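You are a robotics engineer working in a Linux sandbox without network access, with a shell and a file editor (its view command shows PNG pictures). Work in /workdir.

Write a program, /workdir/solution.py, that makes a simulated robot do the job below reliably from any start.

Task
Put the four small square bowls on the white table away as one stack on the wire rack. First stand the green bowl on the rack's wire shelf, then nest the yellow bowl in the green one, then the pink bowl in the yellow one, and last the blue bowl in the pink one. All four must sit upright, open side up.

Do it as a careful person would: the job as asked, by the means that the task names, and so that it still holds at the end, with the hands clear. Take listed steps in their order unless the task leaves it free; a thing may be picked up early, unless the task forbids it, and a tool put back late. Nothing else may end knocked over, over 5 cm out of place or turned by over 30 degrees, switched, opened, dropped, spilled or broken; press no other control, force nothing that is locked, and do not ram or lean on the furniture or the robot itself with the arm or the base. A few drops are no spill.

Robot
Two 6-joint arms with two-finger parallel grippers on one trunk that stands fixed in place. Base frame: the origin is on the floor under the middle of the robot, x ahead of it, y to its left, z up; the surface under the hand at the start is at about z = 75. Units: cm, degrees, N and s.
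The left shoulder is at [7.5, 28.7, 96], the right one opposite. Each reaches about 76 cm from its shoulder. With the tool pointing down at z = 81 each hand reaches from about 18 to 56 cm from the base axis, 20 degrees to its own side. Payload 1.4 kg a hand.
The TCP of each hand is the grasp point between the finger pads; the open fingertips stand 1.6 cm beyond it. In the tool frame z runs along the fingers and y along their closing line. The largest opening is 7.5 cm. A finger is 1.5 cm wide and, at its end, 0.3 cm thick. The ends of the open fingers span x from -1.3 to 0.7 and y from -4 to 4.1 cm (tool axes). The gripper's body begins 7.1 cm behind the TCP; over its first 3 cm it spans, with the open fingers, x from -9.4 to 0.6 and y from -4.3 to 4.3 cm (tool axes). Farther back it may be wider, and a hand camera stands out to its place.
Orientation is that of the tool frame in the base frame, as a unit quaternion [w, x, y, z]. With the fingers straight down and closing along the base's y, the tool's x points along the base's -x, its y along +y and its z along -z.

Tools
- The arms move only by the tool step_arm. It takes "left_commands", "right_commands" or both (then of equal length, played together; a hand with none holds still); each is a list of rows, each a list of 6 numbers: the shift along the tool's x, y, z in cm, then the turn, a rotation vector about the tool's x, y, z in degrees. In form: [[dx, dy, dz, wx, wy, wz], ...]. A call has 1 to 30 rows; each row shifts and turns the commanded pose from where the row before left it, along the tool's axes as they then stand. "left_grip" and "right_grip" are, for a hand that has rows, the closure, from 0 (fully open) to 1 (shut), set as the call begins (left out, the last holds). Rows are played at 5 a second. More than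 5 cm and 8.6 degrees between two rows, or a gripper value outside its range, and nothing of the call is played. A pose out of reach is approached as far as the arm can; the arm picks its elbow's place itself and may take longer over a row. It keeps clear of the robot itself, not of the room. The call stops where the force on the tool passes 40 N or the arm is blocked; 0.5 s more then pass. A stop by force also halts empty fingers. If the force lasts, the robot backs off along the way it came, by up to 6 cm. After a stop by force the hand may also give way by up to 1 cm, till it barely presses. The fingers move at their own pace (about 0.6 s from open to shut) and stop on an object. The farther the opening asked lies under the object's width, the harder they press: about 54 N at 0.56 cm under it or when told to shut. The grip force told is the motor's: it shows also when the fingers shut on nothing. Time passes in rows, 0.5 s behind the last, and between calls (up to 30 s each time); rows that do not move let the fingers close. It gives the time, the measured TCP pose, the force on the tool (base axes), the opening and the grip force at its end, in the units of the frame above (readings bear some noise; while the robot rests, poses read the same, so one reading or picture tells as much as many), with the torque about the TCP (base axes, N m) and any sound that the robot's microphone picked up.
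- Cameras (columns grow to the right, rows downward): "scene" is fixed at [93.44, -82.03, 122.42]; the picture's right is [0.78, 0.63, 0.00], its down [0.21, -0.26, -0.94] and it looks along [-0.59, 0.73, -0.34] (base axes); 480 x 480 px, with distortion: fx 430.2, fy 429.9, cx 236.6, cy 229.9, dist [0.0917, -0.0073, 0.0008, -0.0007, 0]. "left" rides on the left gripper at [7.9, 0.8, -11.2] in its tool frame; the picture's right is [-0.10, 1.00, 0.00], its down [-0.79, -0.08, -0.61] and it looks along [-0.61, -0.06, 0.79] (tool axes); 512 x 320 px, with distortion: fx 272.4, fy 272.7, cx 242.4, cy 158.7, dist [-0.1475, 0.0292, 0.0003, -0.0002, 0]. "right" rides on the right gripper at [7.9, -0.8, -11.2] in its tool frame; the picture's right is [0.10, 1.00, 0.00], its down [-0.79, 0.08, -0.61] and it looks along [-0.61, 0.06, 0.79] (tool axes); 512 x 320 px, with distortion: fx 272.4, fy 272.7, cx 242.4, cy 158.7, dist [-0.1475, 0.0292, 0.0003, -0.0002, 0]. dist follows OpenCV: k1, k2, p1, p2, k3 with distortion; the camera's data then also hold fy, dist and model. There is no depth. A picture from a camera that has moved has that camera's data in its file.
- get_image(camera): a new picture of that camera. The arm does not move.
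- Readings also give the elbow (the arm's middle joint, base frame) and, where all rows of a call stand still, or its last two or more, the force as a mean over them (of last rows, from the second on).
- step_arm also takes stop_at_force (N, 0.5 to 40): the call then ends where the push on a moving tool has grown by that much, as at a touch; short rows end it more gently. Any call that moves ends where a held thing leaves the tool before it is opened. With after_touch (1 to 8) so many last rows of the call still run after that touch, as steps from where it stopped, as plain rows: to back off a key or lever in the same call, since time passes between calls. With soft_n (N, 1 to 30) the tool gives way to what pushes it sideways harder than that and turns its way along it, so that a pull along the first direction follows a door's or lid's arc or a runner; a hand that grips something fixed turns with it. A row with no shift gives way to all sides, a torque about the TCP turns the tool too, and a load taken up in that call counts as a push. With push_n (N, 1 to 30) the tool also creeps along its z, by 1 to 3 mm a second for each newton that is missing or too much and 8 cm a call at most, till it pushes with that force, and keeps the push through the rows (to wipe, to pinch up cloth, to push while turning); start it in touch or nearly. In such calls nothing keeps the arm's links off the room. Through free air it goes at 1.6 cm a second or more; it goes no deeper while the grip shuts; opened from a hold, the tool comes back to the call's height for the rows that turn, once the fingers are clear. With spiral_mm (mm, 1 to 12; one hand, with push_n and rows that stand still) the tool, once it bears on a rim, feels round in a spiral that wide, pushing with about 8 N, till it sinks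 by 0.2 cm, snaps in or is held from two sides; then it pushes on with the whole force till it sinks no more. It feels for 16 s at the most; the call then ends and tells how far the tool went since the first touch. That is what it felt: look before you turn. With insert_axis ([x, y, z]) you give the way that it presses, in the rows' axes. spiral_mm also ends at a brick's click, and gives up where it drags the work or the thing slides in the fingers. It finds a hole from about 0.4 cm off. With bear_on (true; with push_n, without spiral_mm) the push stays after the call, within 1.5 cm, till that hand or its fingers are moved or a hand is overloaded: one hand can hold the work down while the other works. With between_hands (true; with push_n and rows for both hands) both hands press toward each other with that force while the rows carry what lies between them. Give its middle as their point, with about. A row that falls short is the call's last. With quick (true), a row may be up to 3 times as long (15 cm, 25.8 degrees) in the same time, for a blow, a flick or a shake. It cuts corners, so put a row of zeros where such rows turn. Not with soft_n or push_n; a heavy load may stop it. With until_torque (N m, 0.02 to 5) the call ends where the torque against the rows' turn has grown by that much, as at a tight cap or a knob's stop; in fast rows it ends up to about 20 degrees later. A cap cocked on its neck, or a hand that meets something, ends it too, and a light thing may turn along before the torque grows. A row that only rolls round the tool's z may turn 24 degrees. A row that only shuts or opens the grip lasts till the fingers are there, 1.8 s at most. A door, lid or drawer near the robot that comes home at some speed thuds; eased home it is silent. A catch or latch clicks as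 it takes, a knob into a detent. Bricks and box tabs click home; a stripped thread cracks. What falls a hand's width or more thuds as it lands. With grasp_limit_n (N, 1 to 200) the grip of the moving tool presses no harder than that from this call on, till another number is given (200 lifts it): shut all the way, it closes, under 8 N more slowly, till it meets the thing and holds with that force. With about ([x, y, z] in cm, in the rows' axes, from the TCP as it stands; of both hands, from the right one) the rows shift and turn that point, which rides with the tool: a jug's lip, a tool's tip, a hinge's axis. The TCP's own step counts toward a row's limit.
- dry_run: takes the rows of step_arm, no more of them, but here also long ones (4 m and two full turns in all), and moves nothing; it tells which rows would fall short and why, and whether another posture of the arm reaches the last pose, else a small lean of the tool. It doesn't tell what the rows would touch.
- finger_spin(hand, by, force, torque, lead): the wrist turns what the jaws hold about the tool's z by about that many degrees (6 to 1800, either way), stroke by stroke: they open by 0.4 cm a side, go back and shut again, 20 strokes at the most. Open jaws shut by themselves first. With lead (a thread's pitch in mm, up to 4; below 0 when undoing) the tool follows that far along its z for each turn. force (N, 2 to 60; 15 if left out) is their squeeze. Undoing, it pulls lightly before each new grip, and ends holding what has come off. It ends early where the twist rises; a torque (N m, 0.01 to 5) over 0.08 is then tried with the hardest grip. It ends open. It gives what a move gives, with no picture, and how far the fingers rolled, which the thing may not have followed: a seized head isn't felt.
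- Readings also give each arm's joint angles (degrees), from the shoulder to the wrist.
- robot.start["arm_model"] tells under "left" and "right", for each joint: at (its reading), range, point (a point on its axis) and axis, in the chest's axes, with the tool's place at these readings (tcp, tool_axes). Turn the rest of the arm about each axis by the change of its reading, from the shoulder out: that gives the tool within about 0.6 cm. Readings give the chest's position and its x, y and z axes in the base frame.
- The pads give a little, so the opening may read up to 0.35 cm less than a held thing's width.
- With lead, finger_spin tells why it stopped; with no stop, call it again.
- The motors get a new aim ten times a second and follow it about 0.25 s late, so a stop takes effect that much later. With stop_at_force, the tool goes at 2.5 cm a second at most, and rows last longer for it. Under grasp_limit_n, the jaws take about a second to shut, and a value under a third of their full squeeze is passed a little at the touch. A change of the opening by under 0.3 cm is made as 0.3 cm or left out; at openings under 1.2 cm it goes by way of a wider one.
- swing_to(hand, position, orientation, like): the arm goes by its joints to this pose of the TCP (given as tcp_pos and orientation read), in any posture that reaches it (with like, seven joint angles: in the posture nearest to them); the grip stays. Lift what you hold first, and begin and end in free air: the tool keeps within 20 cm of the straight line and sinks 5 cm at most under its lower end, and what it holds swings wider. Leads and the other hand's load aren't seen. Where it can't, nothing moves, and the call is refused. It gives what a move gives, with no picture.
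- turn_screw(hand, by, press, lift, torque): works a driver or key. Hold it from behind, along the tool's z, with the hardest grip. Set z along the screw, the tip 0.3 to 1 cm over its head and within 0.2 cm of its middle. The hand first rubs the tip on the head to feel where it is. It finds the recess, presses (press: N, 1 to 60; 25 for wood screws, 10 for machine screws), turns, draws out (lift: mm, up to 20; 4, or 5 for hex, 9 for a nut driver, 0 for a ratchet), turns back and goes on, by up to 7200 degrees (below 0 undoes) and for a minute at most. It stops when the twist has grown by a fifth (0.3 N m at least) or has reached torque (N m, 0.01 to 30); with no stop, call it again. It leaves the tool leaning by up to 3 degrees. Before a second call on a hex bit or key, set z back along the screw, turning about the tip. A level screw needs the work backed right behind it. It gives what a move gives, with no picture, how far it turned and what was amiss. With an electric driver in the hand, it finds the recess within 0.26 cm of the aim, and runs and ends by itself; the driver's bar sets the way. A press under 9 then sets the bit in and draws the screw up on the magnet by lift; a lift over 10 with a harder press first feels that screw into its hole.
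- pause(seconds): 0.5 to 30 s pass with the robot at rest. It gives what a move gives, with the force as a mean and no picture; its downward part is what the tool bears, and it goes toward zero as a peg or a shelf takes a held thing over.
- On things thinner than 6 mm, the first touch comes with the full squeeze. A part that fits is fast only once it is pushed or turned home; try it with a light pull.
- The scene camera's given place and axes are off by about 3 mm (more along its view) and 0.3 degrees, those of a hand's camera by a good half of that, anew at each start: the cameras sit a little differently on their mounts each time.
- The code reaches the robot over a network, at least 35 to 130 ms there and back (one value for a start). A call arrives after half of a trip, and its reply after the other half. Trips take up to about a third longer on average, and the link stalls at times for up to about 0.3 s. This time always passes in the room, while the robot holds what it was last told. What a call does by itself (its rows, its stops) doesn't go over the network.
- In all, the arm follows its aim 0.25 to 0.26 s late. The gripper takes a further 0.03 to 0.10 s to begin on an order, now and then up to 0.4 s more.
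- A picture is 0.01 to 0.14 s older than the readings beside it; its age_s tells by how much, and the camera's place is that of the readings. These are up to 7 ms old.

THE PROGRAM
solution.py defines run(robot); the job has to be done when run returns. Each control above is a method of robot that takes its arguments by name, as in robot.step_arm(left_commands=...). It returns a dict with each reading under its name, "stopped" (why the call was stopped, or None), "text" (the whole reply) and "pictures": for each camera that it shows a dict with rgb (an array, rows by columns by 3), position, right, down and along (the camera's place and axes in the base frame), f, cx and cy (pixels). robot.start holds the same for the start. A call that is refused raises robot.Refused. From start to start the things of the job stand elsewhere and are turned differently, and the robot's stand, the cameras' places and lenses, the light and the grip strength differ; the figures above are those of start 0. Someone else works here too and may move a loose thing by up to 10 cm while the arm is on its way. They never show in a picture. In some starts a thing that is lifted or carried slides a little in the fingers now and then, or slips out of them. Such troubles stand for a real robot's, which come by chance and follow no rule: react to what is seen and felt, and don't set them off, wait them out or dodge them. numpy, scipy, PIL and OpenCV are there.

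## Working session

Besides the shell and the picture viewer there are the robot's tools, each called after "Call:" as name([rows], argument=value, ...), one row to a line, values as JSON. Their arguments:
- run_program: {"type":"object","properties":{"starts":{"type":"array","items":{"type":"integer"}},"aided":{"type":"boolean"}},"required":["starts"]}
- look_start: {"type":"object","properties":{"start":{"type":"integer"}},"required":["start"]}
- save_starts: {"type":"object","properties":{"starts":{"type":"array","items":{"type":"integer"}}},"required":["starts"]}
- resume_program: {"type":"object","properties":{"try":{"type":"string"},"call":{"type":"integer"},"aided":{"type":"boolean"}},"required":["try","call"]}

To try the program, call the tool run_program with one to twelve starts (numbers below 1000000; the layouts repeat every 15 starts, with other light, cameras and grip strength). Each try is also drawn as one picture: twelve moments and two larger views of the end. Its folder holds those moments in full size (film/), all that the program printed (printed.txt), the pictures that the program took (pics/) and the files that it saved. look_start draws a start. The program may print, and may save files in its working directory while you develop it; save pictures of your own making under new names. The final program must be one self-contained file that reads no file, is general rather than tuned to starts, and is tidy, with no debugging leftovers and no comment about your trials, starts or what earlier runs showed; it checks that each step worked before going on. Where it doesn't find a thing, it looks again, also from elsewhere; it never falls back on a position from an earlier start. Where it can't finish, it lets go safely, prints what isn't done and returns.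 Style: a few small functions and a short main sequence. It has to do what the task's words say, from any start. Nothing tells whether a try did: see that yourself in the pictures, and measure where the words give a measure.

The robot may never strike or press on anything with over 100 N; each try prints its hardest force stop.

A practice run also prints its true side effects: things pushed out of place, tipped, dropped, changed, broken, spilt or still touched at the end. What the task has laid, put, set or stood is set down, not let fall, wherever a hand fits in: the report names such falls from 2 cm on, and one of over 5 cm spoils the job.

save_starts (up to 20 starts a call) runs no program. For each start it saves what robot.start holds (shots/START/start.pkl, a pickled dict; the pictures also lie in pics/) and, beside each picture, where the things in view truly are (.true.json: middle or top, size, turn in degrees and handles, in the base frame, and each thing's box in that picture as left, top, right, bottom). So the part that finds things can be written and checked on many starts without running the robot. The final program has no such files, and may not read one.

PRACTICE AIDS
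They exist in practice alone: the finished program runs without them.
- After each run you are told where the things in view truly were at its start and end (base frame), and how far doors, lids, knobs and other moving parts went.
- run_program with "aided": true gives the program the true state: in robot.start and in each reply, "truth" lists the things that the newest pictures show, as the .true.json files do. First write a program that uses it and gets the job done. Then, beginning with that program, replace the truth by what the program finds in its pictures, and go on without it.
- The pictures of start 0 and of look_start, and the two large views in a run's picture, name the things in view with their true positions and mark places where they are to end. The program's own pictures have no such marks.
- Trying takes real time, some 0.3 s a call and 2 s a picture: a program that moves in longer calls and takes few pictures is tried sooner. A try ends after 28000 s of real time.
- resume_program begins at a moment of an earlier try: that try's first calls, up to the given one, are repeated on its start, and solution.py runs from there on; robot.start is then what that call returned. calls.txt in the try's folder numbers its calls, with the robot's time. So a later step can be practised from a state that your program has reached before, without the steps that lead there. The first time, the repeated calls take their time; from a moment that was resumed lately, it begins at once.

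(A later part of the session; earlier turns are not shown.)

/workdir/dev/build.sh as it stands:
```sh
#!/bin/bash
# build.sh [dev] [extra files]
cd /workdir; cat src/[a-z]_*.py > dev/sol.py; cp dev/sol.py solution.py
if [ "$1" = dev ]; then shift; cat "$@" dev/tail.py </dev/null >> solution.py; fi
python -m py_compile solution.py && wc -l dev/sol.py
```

View /workdir/runs/028_start93/film.png

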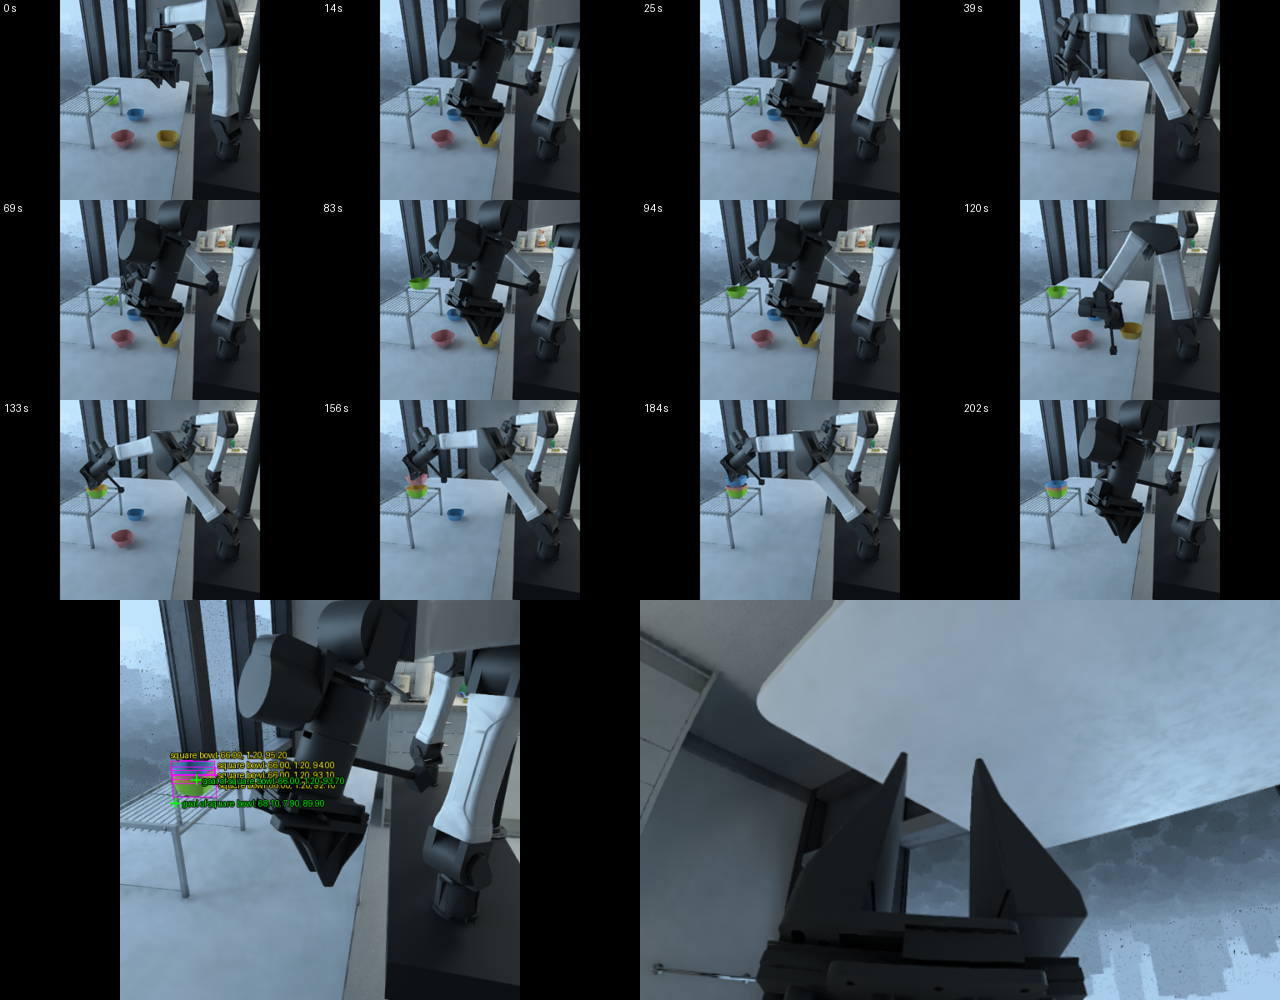

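```bash
cd /workdir && cat src/c_view.py src/d_rack.py
```

```text
# ---------------------------------------------------------------- pictures

# Each bowl's direction in the plane (log red/green, log blue/green), its spread, and the least distance from grey.
HUES = {"green": (-107, 22, 0.42), "yellow": (-71, 16, 0.35), "pink": (3, 22, 0.20), "blue": (152, 18, 0.27)}
# A bowl's fitted pose, the linear equations that its outline gives for a step from that pose, the share of the
# outline that was seen, and how badly it fits.
Fit = namedtuple("Fit", "pose evidence share cost")


def camera_pose(picture):
    return from_axes([picture["right"], picture["down"], picture["along"]], picture["position"])


def tint_of(rgb):
    """The smoothed picture, and its log red/green and log blue/green."""
    image = cv2.GaussianBlur(rgb.astype(np.float32), (0, 0), 0.7) + 4
    return image, np.log(image[..., ::2] / image[..., 1:2])


def colour_cast(rgb):
    """The tint of the bright, greyish part of a picture."""
    image, tint = tint_of(rgb)
    light, daylight = image.mean(-1), np.array([-0.1, 0.08])
    grey = (light > np.median(light)) & (light < 245) & (norm(tint - daylight, axis=-1) < 0.25)
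    return np.median(tint[grey], 0) if grey.sum() > 500 else daylight


def grow(mask, pixels):
    return cv2.dilate(mask.astype(np.uint8), np.ones((2 * pixels + 1,) * 2, np.uint8)) > 0


def beyond(points, hull):
    """How far points lie outside a convex outline."""
    normal = (np.roll(hull, -1, 0) - hull)[:, ::-1] * (1, -1)
    normal /= norm(normal, axis=1, keepdims=True) + 1e-9
    return (points @ normal.T - (hull * normal).sum(1)).max(1)


class View:
    """A picture without its lens distortion, split into the bowls' colours. Poses are in the camera's frame."""

    def __init__(self, picture, cast, arm=None):
        rgb, border = picture["rgb"], 48 if arm else 0
        self.arm, self.angles = arm, arm and arm.angles
        self.f, self.centre = picture["f"], np.array([picture["cx"], picture["cy"]]) + border
        lens = np.array([[self.f, 0, picture["cx"]], [0, picture.get("fy", self.f), picture["cy"]], [0, 0, 1]])
        ideal = np.array([[self.f, 0, self.centre[0]], [0, self.f, self.centre[1]], [0, 0, 1]])
        size = (rgb.shape[1] + 2 * border, rgb.shape[0] + 2 * border)
        distortion = np.array(picture.get("dist", [0] * 5), float)
        u, v = cv2.initUndistortRectifyMap(lens, distortion, None, ideal, size, cv2.CV_32FC1)
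        self.image, tint = tint_of(cv2.remap(rgb, u, v, cv2.INTER_CUBIC, borderMode=cv2.BORDER_REPLICATE))
        self.clear = (u > 3) & (v > 3) & (u < rgb.shape[1] - 4) & (v < rgb.shape[0] - 4)
        a, b = np.moveaxis(tint - cast, -1, 0)
        hue, self.depth = np.degrees(np.arctan2(b, a)), np.hypot(a, b)
        vivid = (self.depth * self.image.mean(-1) > 9) & grow(self.clear, 3)
        self.masks = {colour: ndimage.binary_opening((np.abs((hue - middle + 180) % 360 - 180) < width)
                                                     & (self.depth > least) & vivid, np.ones((2, 2)))
                      for colour, (middle, width, least) in HUES.items()}
        if arm:
            for part in finger_points(arm.opening) + [grid((-9.4, 0.6), (-4.3, 4.3), (-6.5, -8))]:
                self.clear &= ~grow(self.fill(self.hull(inv(arm.mount), part)), 6)

    def project(self, T, points):
        p = apply(T, points)
        return self.f * p[..., :2] / np.maximum(p[..., 2:], 1) + self.centre

    def hull(self, T, points):
        pixels = self.project(T, points)
        return pixels[cv2.convexHull(pixels.astype(np.float32), returnPoints=False)[:, 0]]

    def fill(self, hull):
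        return cv2.fillConvexPoly(np.zeros(self.clear.shape, np.uint8), np.int32(hull * 8), 1, shift=3) > 0

    def blobs(self, colour):
        """The patches of a colour, largest first."""
        labels, _ = ndimage.label(self.masks[colour])
        sizes = np.bincount(labels[self.clear])[1:]
        return [labels == i + 1 for i in np.argsort(-sizes)[:6] if sizes[i] >= 30]

    def edge(self, colour, mask):
        """Points on a patch's outline, to a fraction of a pixel, where it borders on a dull background."""
        contours, _ = cv2.findContours(mask.astype(np.uint8), cv2.RETR_EXTERNAL, cv2.CHAIN_APPROX_NONE)
        p = np.vstack([np.zeros((0, 2), int)] + [c[:, 0] for c in contours])
        hidden = grow(~self.clear, 1) | grow(np.any([m for c, m in self.masks.items() if c != colour], 0), 4)
        if len(p) > 20:
            p = p[~hidden[p[:, 1], p[:, 0]] & (beyond(p, np.float32(cv2.convexHull(np.int32(p))[:, 0])) > -3)]
        if len(p) <= 20:
            return p[:0]
        slope = np.dstack(np.gradient(cv2.GaussianBlur(mask.astype(np.float32), (0, 0), 1.5))[::-1])[p[:, 1], p[:, 0]]
        outward = -slope / (norm(slope, axis=1, keepdims=True) + 1e-9)
        u, v = np.float32(p[:, None] + np.arange(-3, 3.6, 0.5)[:, None] * outward[:, None]).T
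        profile, depth = (cv2.remap(image, u.T.copy(), v.T.copy(), cv2.INTER_LINEAR, borderMode=cv2.BORDER_REPLICATE)
                          for image in (self.image, np.float32(self.depth)))
        profile -= 0.85 * profile.mean(-1, keepdims=True)
        profile -= profile[:, -3:].mean(1, keepdims=True)
        inner = profile[:, :3].mean(1, keepdims=True)
        share = np.clip((profile * inner).sum(-1) / ((inner * inner).sum(-1) + 1e-6), 0, 1)
        p = p + (share[:, 2:-2].sum(1, keepdims=True) / 2 - 2.25) * outward
        return p[depth[:, -1] < np.minimum(0.4, 0.65 * depth[:, 0])]

    def fit(self, colour, T, cov):
        """Fit a bowl to its outline, from a guess T with this covariance. None if no such bowl is there."""
        if min(apply(T, BOWL)[:, 2]) < 1:
            return None
        near = grow(self.fill(self.hull(T, BOWL)), 12)
        blobs = [blob for blob in self.blobs(colour) if near[blob].mean() > 0.25]
        if not blobs:
            return None
        # Much paler patches are the glow that a bowl casts on the table.
        usual = np.median(self.depth[np.any(blobs, 0) & self.clear])
        mask = np.any([blob for blob in blobs if np.median(self.depth[blob & self.clear]) > usual / 2], 0)
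        edge = self.edge(colour, mask)
        length = len(edge)
        if length < 20:
            return None
        edge, noise = edge[::length // 160 + 1], 0.3 + 0.025 * self.f / norm(T[:3, 3])

        def misses(steps):
            return np.array([beyond(edge, self.hull(t, BOWL)) for t in T @ nudge(steps)])

        step, prior = np.zeros(6), inv(cov)
        for scale in noise * np.r_[np.geomspace(40, 1.5, 12), [1.5] * 3]:
            miss, J = linearise(misses, step)
            weight = 25 / len(miss) / (scale ** 2 + miss ** 2)
            step = step - np.linalg.solve(J.T * weight @ J + prior, J.T * weight @ miss + prior @ step)
        T = T @ nudge(step)
        miss, J = linearise(misses, np.zeros(6))
        hull, matched = self.hull(T, BOWL), np.mean(np.abs(miss) < 3 * noise)
        inside = self.fill(hull)
        shown = inside & self.clear & (mask | (self.depth < 0.3) & ~np.any(list(self.masks.values()), 0))
        spilt = (~grow(inside, 3))[mask & self.clear & (self.depth > 0.7 * usual)].mean()
        filled = mask[shown].sum() / (shown.sum() + 1)
        if spilt > 0.04 or filled < 0.5 or matched + filled < 1.3:
            return None
        # The first column stands for an outline that is found too wide or too narrow all round.
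        rows = np.c_[np.ones(len(miss)), J, miss] * np.sqrt(25 / len(miss) / (scale ** 2 + miss ** 2))[:, None]
        evidence = np.linalg.qr(np.vstack([rows, np.eye(8)[0] / noise]), mode="r")[1:7, 1:]
        share = length * matched / cv2.arcLength(np.float32(hull), True)
        return Fit(T, evidence, share, np.log1p((miss / scale) ** 2).mean())


# ---------------------------------------------------------------- finding the rack

# Points along the rack's bars and wires: place, direction, thickness.
BAR_POINTS = np.array([np.r_[p, np.subtract(b, a) / norm(np.subtract(b, a)), width]
                       for a, b, width in RACK_BARS + RACK_WIRES for p in spread(a, b, 4.5 if width else 9)])


def straight_edges(view, count=16):
    """For each of several directions, how clearly a straight edge runs that way through each pixel (0 to 1)."""
    dy, dx = np.gradient(np.log(view.image.mean(-1) + 20))
    maps = []
    for a in np.arange(count) * np.pi / count:
        line, t = np.zeros((15, 15), np.float32), np.linspace(-6, 6, 40)
        np.add.at(line, (np.rint(7 + t * np.sin(a)).astype(int), np.rint(7 + t * np.cos(a)).astype(int)), 1 / len(t))
        maps.append(np.abs(cv2.filter2D(dy * np.float32(np.cos(a)) - dx * np.float32(np.sin(a)), -1, line)))
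    best = np.max(maps, 0)
    maps = np.maximum(maps * (maps / (best + 1e-6)) ** 4 - 2 * np.median(best[view.clear]), 0)
    return maps / (maps + 0.015)


def rack_scorer(view, camera, reach):
    """A function that tells how well racks at given (x, y, yaw) match the edges within `reach` pixels of their bars."""
    maps = np.array([cv2.dilate(m, np.ones((2 * reach + 1,) * 2, np.uint8)) for m in straight_edges(view)])
    maps -= (np.roll(maps, 4, 0) + np.roll(maps, -4, 0)) / 4
    maps[:, ~view.clear] = maps[:, view.clear].mean()
    maps -= maps.mean()

    def score(places):
        T = inv(camera) @ upright(places[:, 0], places[:, 1], TABLE, places[:, 2])
        middle = view.project(T, BAR_POINTS[:, :3])
        run = view.project(T, BAR_POINTS[:, :3] + BAR_POINTS[:, 3:6]) - middle
        angle = np.arctan2(run[..., 1], run[..., 0])
        half = view.f * BAR_POINTS[:, 6] / 2 / np.maximum(apply(T, BAR_POINTS[:, :3])[..., 2], 1)
        direction, total = np.rint(angle * len(maps) / np.pi).astype(int) % len(maps), 0
        for side in (half, -half):
            u = np.rint(middle[..., 0] - side * np.sin(angle)).astype(int).clip(0, maps.shape[2] - 1)
            v = np.rint(middle[..., 1] + side * np.cos(angle)).astype(int).clip(0, maps.shape[1] - 1)
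            total += maps[direction, v, u].mean(-1) / 2
        return total
    return score


def find_rack(shots):
    """The rack's pose that best fits pictures (view, camera pose), and how well it fits the last of them."""
    coarse, fine = ([rack_scorer(view, camera, reach) for view, camera in shots] for reach in (4, 1))
    places = grid(np.arange(26, 95, 2), np.arange(-80, 81, 2), np.arange(0, 180, 6))
    scores = np.concatenate([sum(f(part) for f in coarse) for part in np.array_split(places, 20)])
    found = []
    for _ in range(10):
        best = places[scores.argmax()]
        turn = (places[:, 2] - best[2] + 90) % 180 - 90
        scores[(norm(places[:, :2] - best[:2], axis=1) < 4) & (np.abs(turn) < 13)] = -np.inf
        near = best + grid(np.arange(-2.4, 2.5, 0.4), np.arange(-2.4, 2.5, 0.4), np.arange(-6, 6.1, 1))
        fit = sum(f(near) for f in coarse) + sum(f(near) for f in fine) + 2 * fine[-1](near)
        found.append((fit.max(), *near[fit.argmax()]))
    _, x, y, yaw = max(found)
    return upright(x, y, TABLE, yaw), fine[-1](np.array([[x, y, yaw]]))[0]
```

```bash
cd /workdir && dev/build.sh && cmp solution.py dev/sol.py && awk 'length>120' solution.py | wc -l && grep -n -i "truth\|open(\|pickle\|print(\|trial\b.*#\|start [0-9]\|debug\|sleep\|pause" solution.py; md5sum solution.py
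```

```text
1223 dev/sol.py
0
1217:        print(f"Not put away: {', '.join(ORDER[len(world.stack):])}, because {trouble}.")
1223:        print(f"The hands are not clear, because {trouble}.")
cc7081de73e3e8235e8ef45a3615f524  solution.py
```

Call:
run_program(starts=[105,106,107,108,109,110,111,112,113,114,115,116])

```text
start 105: the simulator could not run this start; take another

start 106: the program ran to its end; ended at 184 s after 94 calls; force stops 0; side effects: none; picture: runs/029_start106/film.png
truly, at the start (base frame, cm): square bowl middle [46.1, -53.6, 77.2], turned -14.0 degrees; wire rack top [67.3, -29.0, 89.9], turned -135.0 degrees; square bowl middle [36.7, -3.9, 77.2], turned 75.0 degrees; green bowl top [46.1, -53.6, 75.4], turned -14.0 degrees; square bowl middle [59.8, -4.4, 77.2], turned -69.0 degrees; yellow bowl top [36.7, -3.9, 75.4], turned 75.0 degrees; square bowl middle [46.1, -19.6, 77.2], turned 105.0 degrees; pink bowl top [59.8, -4.4, 75.4], turned -69.0 degrees
truly, at the end (base frame, cm): square bowl middle [62.4, -34.0, 92.1], turned 30.0 degrees; wire rack top [67.3, -29.0, 89.9], turned -135.0 degrees; square bowl middle [62.4, -34.0, 93.1], turned -60.0 degrees; green bowl top [62.4, -34.0, 90.3], turned 30.0 degrees; square bowl middle [62.4, -34.0, 94.0], turned -60.0 degrees; yellow bowl top [62.4, -34.0, 91.3], turned -60.0 degrees; square bowl middle [62.4, -34.0, 95.0], turned 120.0 degrees; pink bowl top [62.4, -34.0, 92.3], turned -60.0 degrees

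start 107: the simulator could not run this start; take another

start 108: the program ran to its end; ended at 207 s after 113 calls; force stops 0; side effects: none; picture: runs/029_start108/film.png
truly, at the start (base frame, cm): square bowl middle [71.3, -22.2, 77.2], turned -26.0 degrees; wire rack top [68.1, 7.9, 89.9], turned -90.0 degrees; square bowl middle [27.7, 14.1, 77.2], turned 6.0 degrees; green bowl top [71.3, -22.2, 75.4], turned -26.0 degrees; square bowl middle [46.8, 17.7, 77.2], turned -128.0 degrees; yellow bowl top [27.7, 14.1, 75.4], turned 6.0 degrees; square bowl middle [48.6, -5.4, 77.2], turned -172.0 degrees; pink bowl top [46.8, 17.7, 75.4], turned -128.0 degrees
truly, at the end (base frame, cm): square bowl middle [65.2, 1.6, 92.1], turned -1.0 degrees; wire rack top [68.1, 7.9, 89.9], turned -90.0 degrees; square bowl middle [65.2, 1.6, 93.1], turned 89.0 degrees; green bowl top [65.2, 1.6, 90.3], turned -1.0 degrees; square bowl middle [65.2, 1.6, 94.0], turned -91.0 degrees; yellow bowl top [65.2, 1.6, 91.3], turned 89.0 degrees; square bowl middle [65.2, 1.6, 95.0], turned 179.0 degrees; pink bowl top [65.2, 1.6, 92.3], turned -91.0 degrees

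start 109: the simulator could not run this start; take another

start 110: the simulator could not run this start; take another

start 111: the simulator could not run this start; take another

start 112: the simulator could not run this start; take another

start 113: the program ran to its end; ended at 183 s after 101 calls; force stops 0; side effects: none; picture: runs/029_start113/film.png
truly, at the start (base frame, cm): square bowl middle [71.5, -43.8, 77.2], turned -96.0 degrees; wire rack top [68.1, -8.9, 89.9], turned -90.0 degrees; square bowl middle [28.0, -7.3, 77.2], turned 75.0 degrees; green bowl top [71.5, -43.8, 75.4], turned -96.0 degrees; square bowl middle [43.4, 3.0, 77.2], turned 73.0 degrees; yellow bowl top [28.0, -7.3, 75.4], turned 75.0 degrees; square bowl middle [44.9, -21.7, 77.2], turned 167.0 degrees; pink bowl top [43.4, 3.0, 75.4], turned 73.0 degrees
truly, at the end (base frame, cm): square bowl middle [68.5, -9.3, 92.1], turned -16.0 degrees; wire rack top [68.1, -8.9, 89.9], turned -90.0 degrees; square bowl middle [68.5, -9.3, 93.1], turned -16.0 degrees; green bowl top [68.5, -9.3, 90.3], turned -16.0 degrees; square bowl middle [68.5, -9.3, 94.0], turned 74.0 degrees; yellow bowl top [68.5, -9.3, 91.3], turned -16.0 degrees; square bowl middle [68.5, -9.3, 95.0], turned 164.0 degrees; pink bowl top [68.5, -9.3, 92.3], turned 74.0 degrees

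start 114: the program ran to its end; ended at 222 s after 108 calls; force stops 0; side effects: none; picture: runs/029_start114/film.png
truly, at the start (base frame, cm): square bowl middle [20.4, -73.6, 77.2], turned -78.0 degrees; wire rack top [44.6, -51.7, 89.9], turned -135.0 degrees; square bowl middle [20.1, -22.6, 77.2], turned -63.0 degrees; square bowl middle [40.7, -25.5, 77.2], turned 112.0 degrees; square bowl middle [17.3, -47.2, 77.2], turned -17.0 degrees; pink bowl top [40.7, -25.5, 75.4], turned 112.0 degrees; wire rack middle [44.5, -52.1, 83.5], turned -135.0 degrees
truly, at the end (base frame, cm): square bowl middle [44.0, -52.1, 92.1], turned -29.0 degrees; wire rack top [44.6, -51.7, 89.9], turned -135.0 degrees; square bowl middle [44.0, -52.1, 93.1], turned 61.0 degrees; green bowl top [44.0, -52.1, 90.3], turned -29.0 degrees; square bowl middle [44.0, -52.1, 94.0], turned 151.0 degrees; yellow bowl top [44.0, -52.1, 91.3], turned 61.0 degrees; square bowl middle [44.0, -52.1, 95.0], turned -119.0 degrees; pink bowl top [44.0, -52.1, 92.3], turned 151.0 degrees; wire rack middle [44.5, -52.1, 83.5], turned -135.0 degrees

start 115: the simulator could not run this start; take another

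start 116: the program ran to its end; ended at 177 s after 99 calls; force stops 0; side effects: none; picture: runs/029_start116/film.png
truly, at the start (base frame, cm): square bowl middle [63.7, -37.9, 77.2], turned -74.0 degrees; wire rack top [73.1, -7.7, 89.9], turned -90.0 degrees; square bowl middle [33.0, -6.5, 77.2], turned -126.0 degrees; green bowl top [63.7, -37.9, 75.4], turned -74.0 degrees; square bowl middle [49.0, -3.5, 77.2], turned 25.0 degrees; yellow bowl top [33.0, -6.5, 75.4], turned -126.0 degrees; square bowl middle [53.0, -23.9, 77.2], turned -79.0 degrees; pink bowl top [49.0, -3.5, 75.4], turned 25.0 degrees
truly, at the end (base frame, cm): square bowl middle [69.1, -11.6, 92.1], turned -103.0 degrees; wire rack top [73.1, -7.7, 89.9], turned -90.0 degrees; square bowl middle [69.1, -11.6, 93.1], turned 167.0 degrees; green bowl top [69.1, -11.6, 90.3], turned -103.0 degrees; square bowl middle [69.1, -11.6, 94.0], turned -13.0 degrees; yellow bowl top [69.1, -11.6, 91.3], turned 167.0 degrees; square bowl middle [69.1, -11.7, 95.1], turned -103.0 degrees; pink bowl top [69.1, -11.7, 92.3], turned -13.0 degrees
```

```bash
cd /workdir && ls -d runs/029_* && for d in runs/029_*; do echo $d $(ls $d) $(wc -l < $d/calls.txt 2>/dev/null) $(cat $d/printed.txt 2>/dev/null | head -3); done; df -h /workdir /tmp | cat; free -m; du -sh runs; ps aux --sort=-rss | head -5 | cut -c1-200
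```

```text
runs/029_start106
runs/029_start108
runs/029_start113
runs/029_start114
runs/029_start116
runs/029_start106 calls.txt film film.png pics printed.txt solution.py 94
runs/029_start108 calls.txt film film.png pics printed.txt solution.py 113
runs/029_start113 calls.txt film film.png pics printed.txt solution.py 101
runs/029_start114 calls.txt film film.png pics printed.txt solution.py 108
runs/029_start116 calls.txt film film.png pics printed.txt solution.py 99
Filesystem      Size  Used Avail Use% Mounted on
/dev/vda        252G  4.9G   77G   6% /
/dev/vda        252G  4.9G   77G   6% /
               total        used        free      shared  buff/cache   available
Mem:            3984         345        3637          13         230        3638
Swap:              0           0           0
3.4G	runs
USER       PID %CPU %MEM    VSZ   RSS TTY      STAT START   TIME COMMAND
root         1  0.3  0.3  65968 13532 ?        S<Ll 03:14   2:19 /process_api --firecracker-init --addr 0.0.0.0:2024 --max-ws-buffer-size 32768 --block-local-connections --log-vsock-port 5002 --contro
agent      445  0.0  0.1   6068  5140 ?        Ss   03:14   0:00 bash /dev/fd/3
agent     8451  0.0  0.1   7112  4220 ?        R    15:42   0:00 ps aux --sort=-rss
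```

Call:
run_program(starts=[117,118,119,120,122])

```text
start 117: the program ran to its end; ended at 187 s after 102 calls; force stops 0; side effects: none; picture: runs/030_start117/film.png
truly, at the start (base frame, cm): square bowl middle [57.4, -11.2, 77.2], turned -39.0 degrees; wire rack top [68.1, 19.4, 89.9], turned -90.0 degrees; square bowl middle [30.7, 13.1, 77.2], turned 169.0 degrees; green bowl top [57.4, -11.2, 75.4], turned -39.0 degrees; square bowl middle [48.0, 24.7, 77.2], turned 19.0 degrees; yellow bowl top [30.7, 13.1, 75.4], turned 169.0 degrees; square bowl middle [50.0, 4.6, 77.2], turned 118.0 degrees; pink bowl top [48.0, 24.7, 75.4], turned 19.0 degrees; wire rack middle [68.3, 19.0, 83.5], turned -90.0 degrees
truly, at the end (base frame, cm): square bowl middle [67.8, 18.7, 92.1], turned -59.0 degrees; square bowl middle [67.8, 18.7, 93.1], turned -59.0 degrees; green bowl top [67.8, 18.7, 90.3], turned -59.0 degrees; square bowl middle [67.8, 18.7, 94.1], turned 31.0 degrees; yellow bowl top [67.8, 18.7, 91.3], turned -59.0 degrees; square bowl middle [67.8, 18.7, 95.1], turned 121.0 degrees; pink bowl top [67.8, 18.8, 92.4], turned 31.0 degrees

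start 118: the program ran to its end; ended at 211 s after 105 calls; force stops 0; side effects: none; picture: runs/030_start118/film.png
truly, at the start (base frame, cm): square bowl middle [69.4, -20.6, 77.2], turned 114.0 degrees; wire rack top [68.1, 11.6, 89.9], turned -90.0 degrees; square bowl middle [32.1, 11.9, 77.2], turned -178.0 degrees; green bowl top [69.4, -20.6, 75.4], turned 114.0 degrees; square bowl middle [45.4, 26.5, 77.2], turned -175.0 degrees; yellow bowl top [32.1, 11.9, 75.4], turned -178.0 degrees; square bowl middle [49.5, 6.0, 77.2], turned 30.0 degrees; pink bowl top [45.4, 26.5, 75.4], turned -175.0 degrees; wire rack middle [68.3, 11.2, 83.5], turned -90.0 degrees
truly, at the end (base frame, cm): square bowl middle [65.8, 5.6, 92.1], turned 90.0 degrees; wire rack top [68.1, 11.6, 89.9], turned -90.0 degrees; square bowl middle [65.8, 5.6, 93.1], turned -90.0 degrees; green bowl top [65.8, 5.6, 90.3], turned 90.0 degrees; square bowl middle [65.8, 5.6, 94.0], turned -180.0 degrees; yellow bowl top [65.8, 5.6, 91.3], turned -90.0 degrees; square bowl middle [65.8, 5.6, 95.0], turned 0.0 degrees; pink bowl top [65.8, 5.6, 92.3], turned -180.0 degrees

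start 119: the program ran to its end; ended at 190 s after 105 calls; force stops 0; side effects: none; picture: runs/030_start119/film.png
truly, at the start (base frame, cm): square bowl middle [56.8, -40.0, 77.2], turned -178.0 degrees; wire rack top [68.1, -9.1, 89.9], turned -90.0 degrees; square bowl middle [32.0, -4.0, 77.2], turned 47.0 degrees; green bowl top [56.8, -40.0, 75.4], turned -178.0 degrees; square bowl middle [50.5, 4.5, 77.2], turned -112.0 degrees; yellow bowl top [32.0, -4.0, 75.4], turned 47.0 degrees; square bowl middle [50.3, -16.4, 77.2], turned 76.0 degrees; pink bowl top [50.5, 4.5, 75.4], turned -112.0 degrees
truly, at the end (base frame, cm): square bowl middle [68.3, -9.3, 92.1], turned -103.0 degrees; wire rack top [68.1, -9.1, 89.9], turned -90.0 degrees; square bowl middle [68.3, -9.3, 93.1], turned -13.0 degrees; green bowl top [68.3, -9.3, 90.3], turned -103.0 degrees; square bowl middle [68.3, -9.3, 94.0], turned -103.0 degrees; yellow bowl top [68.3, -9.3, 91.3], turned -13.0 degrees; square bowl middle [68.3, -9.3, 95.0], turned 77.0 degrees; pink bowl top [68.3, -9.3, 92.3], turned -103.0 degrees

start 120: the program ran to its end; ended at 237 s after 104 calls; force stops 0; side effects: none; picture: runs/030_start120/film.png
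truly, at the start (base frame, cm): square bowl middle [51.4, -26.4, 77.2], turned -48.0 degrees; wire rack top [68.1, 0.8, 89.9], turned -90.0 degrees; square bowl middle [31.9, 4.2, 77.2], turned 115.0 degrees; green bowl top [51.4, -26.4, 75.4], turned -48.0 degrees; square bowl middle [45.5, 11.0, 77.2], turned -20.0 degrees; yellow bowl top [31.9, 4.2, 75.4], turned 115.0 degrees; square bowl middle [47.1, -10.7, 77.2], turned -169.0 degrees; pink bowl top [45.5, 11.0, 75.4], turned -20.0 degrees
truly, at the end (base frame, cm): square bowl middle [66.1, 3.0, 92.1], turned 12.0 degrees; wire rack top [68.1, 0.8, 89.9], turned -90.0 degrees; square bowl middle [66.1, 3.0, 93.1], turned -168.0 degrees; green bowl top [66.1, 3.0, 90.3], turned 12.0 degrees; square bowl middle [66.1, 3.0, 94.0], turned 12.0 degrees; yellow bowl top [66.1, 3.0, 91.3], turned -168.0 degrees; square bowl middle [66.1, 3.0, 95.0], turned -168.0 degrees; pink bowl top [66.1, 3.0, 92.3], turned 12.0 degrees

start 122: the program ran to its end; ended at 174 s after 90 calls; force stops 0; side effects: none; picture: runs/030_start122/film.png
truly, at the start (base frame, cm): square bowl middle [48.7, -57.9, 77.2], turned -93.0 degrees; wire rack top [70.0, -25.3, 89.9], turned -135.0 degrees; square bowl middle [39.0, 3.5, 77.2], turned 35.0 degrees; green bowl top [48.7, -57.9, 75.4], turned -93.0 degrees; square bowl middle [58.5, -5.4, 77.2], turned -53.0 degrees; yellow bowl top [39.0, 3.5, 75.4], turned 35.0 degrees; square bowl middle [49.6, -16.0, 77.2], turned 103.0 degrees; pink bowl top [58.5, -5.4, 75.4], turned -53.0 degrees
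truly, at the end (base frame, cm): square bowl middle [67.6, -27.9, 92.1], turned -46.0 degrees; wire rack top [70.0, -25.3, 89.9], turned -135.0 degrees; square bowl middle [67.6, -27.9, 93.1], turned 44.0 degrees; green bowl top [67.6, -27.9, 90.3], turned -46.0 degrees; square bowl middle [67.6, -27.9, 94.0], turned -46.0 degrees; yellow bowl top [67.6, -27.9, 91.3], turned 44.0 degrees; square bowl middle [67.6, -27.9, 95.0], turned 134.0 degrees; pink bowl top [67.6, -27.9, 92.3], turned -46.0 degrees
```

Call:
run_program(starts=[124,125,126,127,130])

```text
start 124: the program ran to its end; ended at 177 s after 96 calls; force stops 0; side effects: none; picture: runs/031_start124/film.png
truly, at the start (base frame, cm): square bowl middle [31.3, -52.3, 77.2], turned 176.0 degrees; wire rack top [58.7, -37.6, 89.9], turned -135.0 degrees; square bowl middle [30.5, -7.0, 77.2], turned 31.0 degrees; green bowl top [31.3, -52.3, 75.4], turned 176.0 degrees; square bowl middle [49.0, -12.8, 77.2], turned 22.0 degrees; yellow bowl top [30.5, -7.0, 75.4], turned 31.0 degrees; square bowl middle [35.7, -26.5, 77.2], turned -122.0 degrees; pink bowl top [49.0, -12.8, 75.4], turned 22.0 degrees; wire rack middle [58.6, -38.0, 83.5], turned -135.0 degrees
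truly, at the end (base frame, cm): square bowl middle [56.3, -40.4, 92.1], turned -164.0 degrees; wire rack top [58.7, -37.6, 89.9], turned -135.0 degrees; square bowl middle [56.3, -40.4, 93.1], turned -164.0 degrees; green bowl top [56.3, -40.4, 90.3], turned -164.0 degrees; square bowl middle [56.3, -40.4, 94.0], turned 16.0 degrees; yellow bowl top [56.3, -40.4, 91.3], turned -164.0 degrees; square bowl middle [56.3, -40.4, 95.0], turned -164.0 degrees; pink bowl top [56.3, -40.4, 92.3], turned 16.0 degrees; wire rack middle [58.6, -38.0, 83.5], turned -135.0 degrees

start 125: the program ran to its end; ended at 213 s after 107 calls; force stops 0; side effects: none; picture: runs/031_start125/film.png
truly, at the start (base frame, cm): square bowl middle [73.1, -23.0, 77.2], turned -148.0 degrees; wire rack top [67.2, 11.6, 89.9], turned -90.0 degrees; square bowl middle [30.8, 13.3, 77.2], turned -127.0 degrees; green bowl top [73.1, -23.0, 75.4], turned -148.0 degrees; square bowl middle [45.3, 19.1, 77.2], turned -95.0 degrees; yellow bowl top [30.8, 13.3, 75.4], turned -127.0 degrees; square bowl middle [49.4, -5.7, 77.2], turned -87.0 degrees; pink bowl top [45.3, 19.1, 75.4], turned -95.0 degrees; wire rack middle [67.4, 11.2, 83.5], turned -90.0 degrees
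truly, at the end (base frame, cm): square bowl middle [64.7, 2.8, 92.1], turned -92.0 degrees; wire rack top [67.2, 11.6, 89.9], turned -90.0 degrees; square bowl middle [64.7, 2.8, 93.1], turned 178.0 degrees; green bowl top [64.7, 2.8, 90.3], turned -92.0 degrees; square bowl middle [64.7, 2.8, 94.0], turned -92.0 degrees; yellow bowl top [64.7, 2.8, 91.3], turned 178.0 degrees; square bowl middle [64.7, 2.8, 95.0], turned -92.0 degrees; pink bowl top [64.7, 2.8, 92.3], turned -92.0 degrees

start 126: the program ran to its end; ended at 259 s after 120 calls; force stops 0; side effects: none; picture: runs/031_start126/film.png
truly, at the start (base frame, cm): square bowl middle [65.5, -31.8, 77.2], turned 150.0 degrees; wire rack top [73.0, 6.6, 89.9], turned -90.0 degrees; square bowl middle [32.2, 8.0, 77.2], turned 8.0 degrees; green bowl top [65.5, -31.8, 75.4], turned 150.0 degrees; square bowl middle [48.4, 18.1, 77.2], turned 141.0 degrees; yellow bowl top [32.2, 8.0, 75.4], turned 8.0 degrees; square bowl middle [48.1, -2.9, 77.2], turned 30.0 degrees; pink bowl top [48.4, 18.1, 75.4], turned 141.0 degrees
truly, at the end (base frame, cm): square bowl middle [69.8, 6.2, 92.1], turned -171.0 degrees; square bowl middle [69.8, 6.2, 93.1], turned 99.0 degrees; green bowl top [69.8, 6.2, 90.3], turned -171.0 degrees; square bowl middle [69.8, 6.2, 94.0], turned -171.0 degrees; yellow bowl top [69.8, 6.2, 91.3], turned 99.0 degrees; square bowl middle [69.8, 6.2, 95.0], turned 99.0 degrees; pink bowl top [69.8, 6.2, 92.3], turned -171.0 degrees

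start 127: the program ran to its end; ended at 216 s after 104 calls; force stops 0; side effects: none; picture: runs/031_start127/film.png
truly, at the start (base frame, cm): square bowl middle [66.7, -24.2, 77.2], turned 8.0 degrees; wire rack top [76.3, 6.6, 89.9], turned -90.0 degrees; square bowl middle [37.9, -0.5, 77.2], turned -15.0 degrees; green bowl top [66.7, -24.2, 75.4], turned 8.0 degrees; square bowl middle [52.2, 16.2, 77.2], turned -149.0 degrees; yellow bowl top [37.9, -0.5, 75.4], turned -15.0 degrees; square bowl middle [54.9, -10.8, 77.2], turned -110.0 degrees; pink bowl top [52.2, 16.2, 75.4], turned -149.0 degrees
truly, at the end (base frame, cm): square bowl middle [72.2, -3.6, 92.1], turned 58.0 degrees; wire rack top [76.3, 6.6, 89.9], turned -90.0 degrees; square bowl middle [72.2, -3.6, 93.1], turned 58.0 degrees; green bowl top [72.2, -3.6, 90.3], turned 58.0 degrees; square bowl middle [72.2, -3.6, 94.0], turned -122.0 degrees; yellow bowl top [72.2, -3.6, 91.3], turned 58.0 degrees; square bowl middle [72.2, -3.6, 95.0], turned -32.0 degrees; pink bowl top [72.2, -3.6, 92.3], turned -122.0 degrees

start 130: the program ran to its end; ended at 171 s after 92 calls; force stops 0; side effects: none; picture: runs/031_start130/film.png
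truly, at the start (base frame, cm): square bowl middle [54.8, -39.4, 77.2], turned 46.0 degrees; wire rack top [70.8, -11.9, 89.9], turned -135.0 degrees; square bowl middle [42.4, 10.6, 77.2], turned -40.0 degrees; green bowl top [54.8, -39.4, 75.4], turned 46.0 degrees; square bowl middle [61.2, 9.9, 77.2], turned -10.0 degrees; yellow bowl top [42.4, 10.6, 75.4], turned -40.0 degrees; square bowl middle [51.5, -4.4, 77.2], turned 138.0 degrees; pink bowl top [61.2, 9.9, 75.4], turned -10.0 degrees
truly, at the end (base frame, cm): square bowl middle [64.6, -17.8, 92.1], turned 60.0 degrees; wire rack top [70.8, -11.9, 89.9], turned -135.0 degrees; square bowl middle [64.6, -17.8, 93.1], turned -30.0 degrees; green bowl top [64.6, -17.8, 90.3], turned 60.0 degrees; square bowl middle [64.6, -17.8, 94.0], turned -30.0 degrees; yellow bowl top [64.6, -17.8, 91.3], turned -30.0 degrees; square bowl middle [64.6, -17.8, 95.0], turned 150.0 degrees; pink bowl top [64.6, -17.8, 92.3], turned -30.0 degrees
```

```bash
cd /workdir && for d in runs/029_* runs/03[01]_*; do echo $d printed=$(wc -c < $d/printed.txt) $(cmp -s $d/solution.py solution.py && echo same) pics=$(ls $d/pics/*.png | wc -l); done; python - <<'E'
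import glob,cv2,numpy as np
ds=sorted(glob.glob('runs/029_*')+glob.glob('runs/03[01]_*'))
hand=[];end=[]
for d in ds:
    p=sorted(glob.glob(d+'/pics/*.png'))[-1]
    im=cv2.resize(cv2.imread(p),(384,240)); cv2.putText(im,d.split('start')[1],(5,22),0,0.8,(0,0,255),2); hand.append(im)
    f=cv2.imread(d+'/film.png')[600:1000,120:520].copy(); f=cv2.resize(f,(380,380)); cv2.putText(f,d.split('start')[1],(5,22),0,0.8,(0,0,255),2); end.append(f)
hand.append(hand[0]*0)
cv2.imwrite('dev/final_hand.png',np.vstack([np.hstack(hand[i:i+4]) for i in range(0,16,4)]))
cv2.imwrite('dev/final_end.png',np.vstack([np.hstack(end[i:i+5]) for i in range(0,15,5)]))
E
```

```text
runs/029_start106 printed=0 same pics=32
runs/029_start108 printed=0 same pics=32
runs/029_start113 printed=0 same pics=32
runs/029_start114 printed=0 same pics=34
runs/029_start116 printed=0 same pics=32
runs/030_start117 printed=0 same pics=32
runs/030_start118 printed=0 same pics=34
runs/030_start119 printed=0 same pics=32
runs/030_start120 printed=0 same pics=34
runs/030_start122 printed=0 same pics=32
runs/031_start124 printed=0 same pics=32
runs/031_start125 printed=0 same pics=32
runs/031_start126 printed=0 same pics=37
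runs/031_start127 printed=0 same pics=32
runs/031_start130 printed=0 same pics=32
```

View /workdir/dev/final_hand.png

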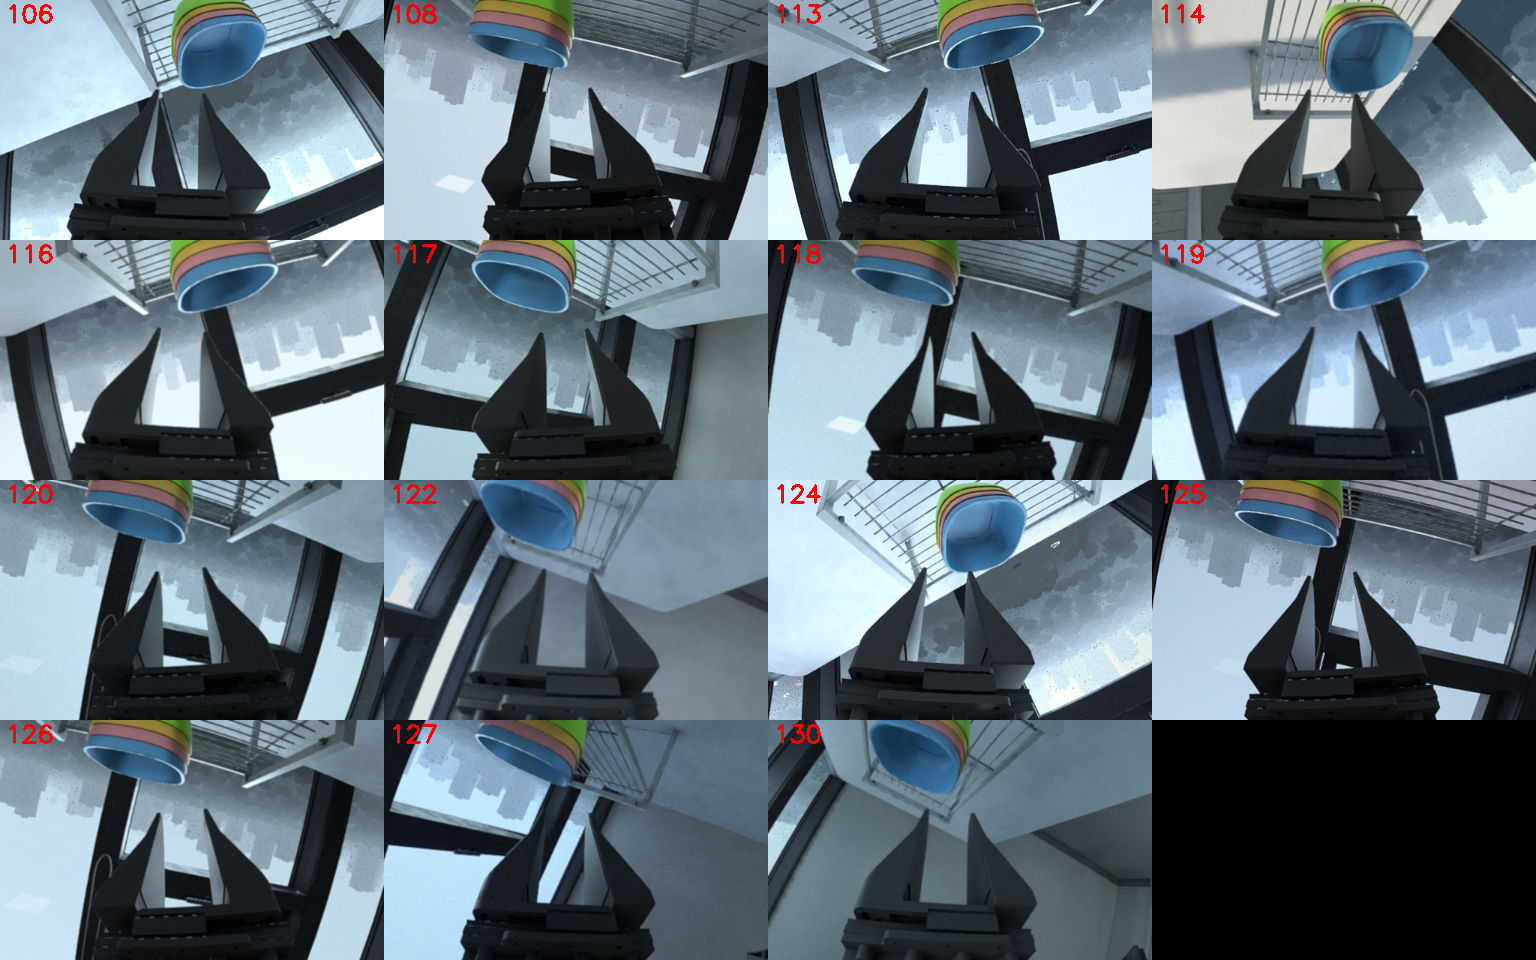

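View /workdir/dev/final_end.png

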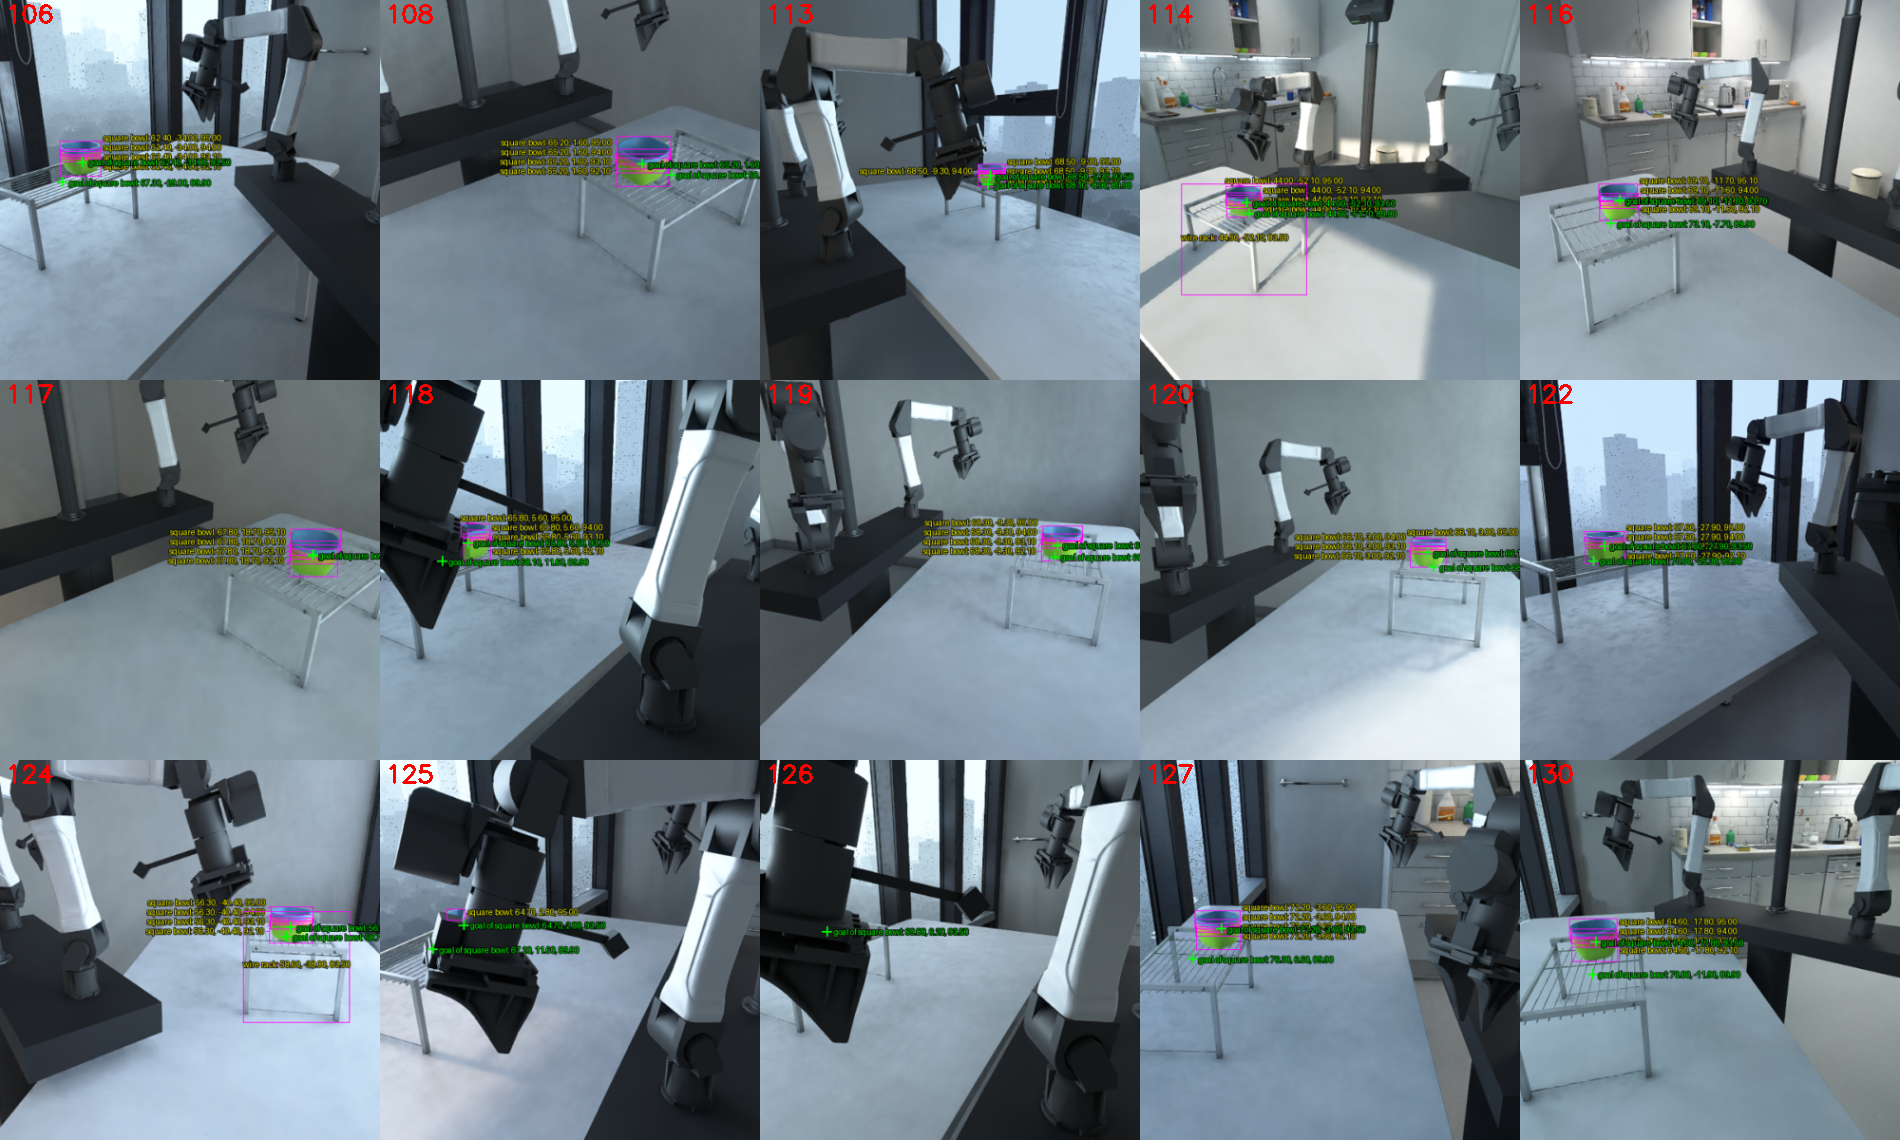

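```bash
cd /workdir && python - <<'E'
import glob,cv2,numpy as np,os
for name,runs in (('a',['029_start114','030_start118']),('b',['030_start120','031_start126'])):
    out=[]
    for r in runs:
        ims=[]
        for p in sorted(glob.glob(f'runs/{r}/pics/*.png'))[3:]:
            im=cv2.resize(cv2.imread(p),(224,140)); cv2.putText(im,r[-3:]+' '+os.path.basename(p)[:-4],(3,135),0,0.45,(0,0,255),1); ims.append(im)
        ims+= [ims[0]*0]*(-len(ims)%9)
        out+=[np.hstack(ims[i:i+9]) for i in range(0,len(ims),9)]
    cv2.imwrite(f'dev/extra_{name}.png',np.vstack(out))
E
```

```text
(no output)
```

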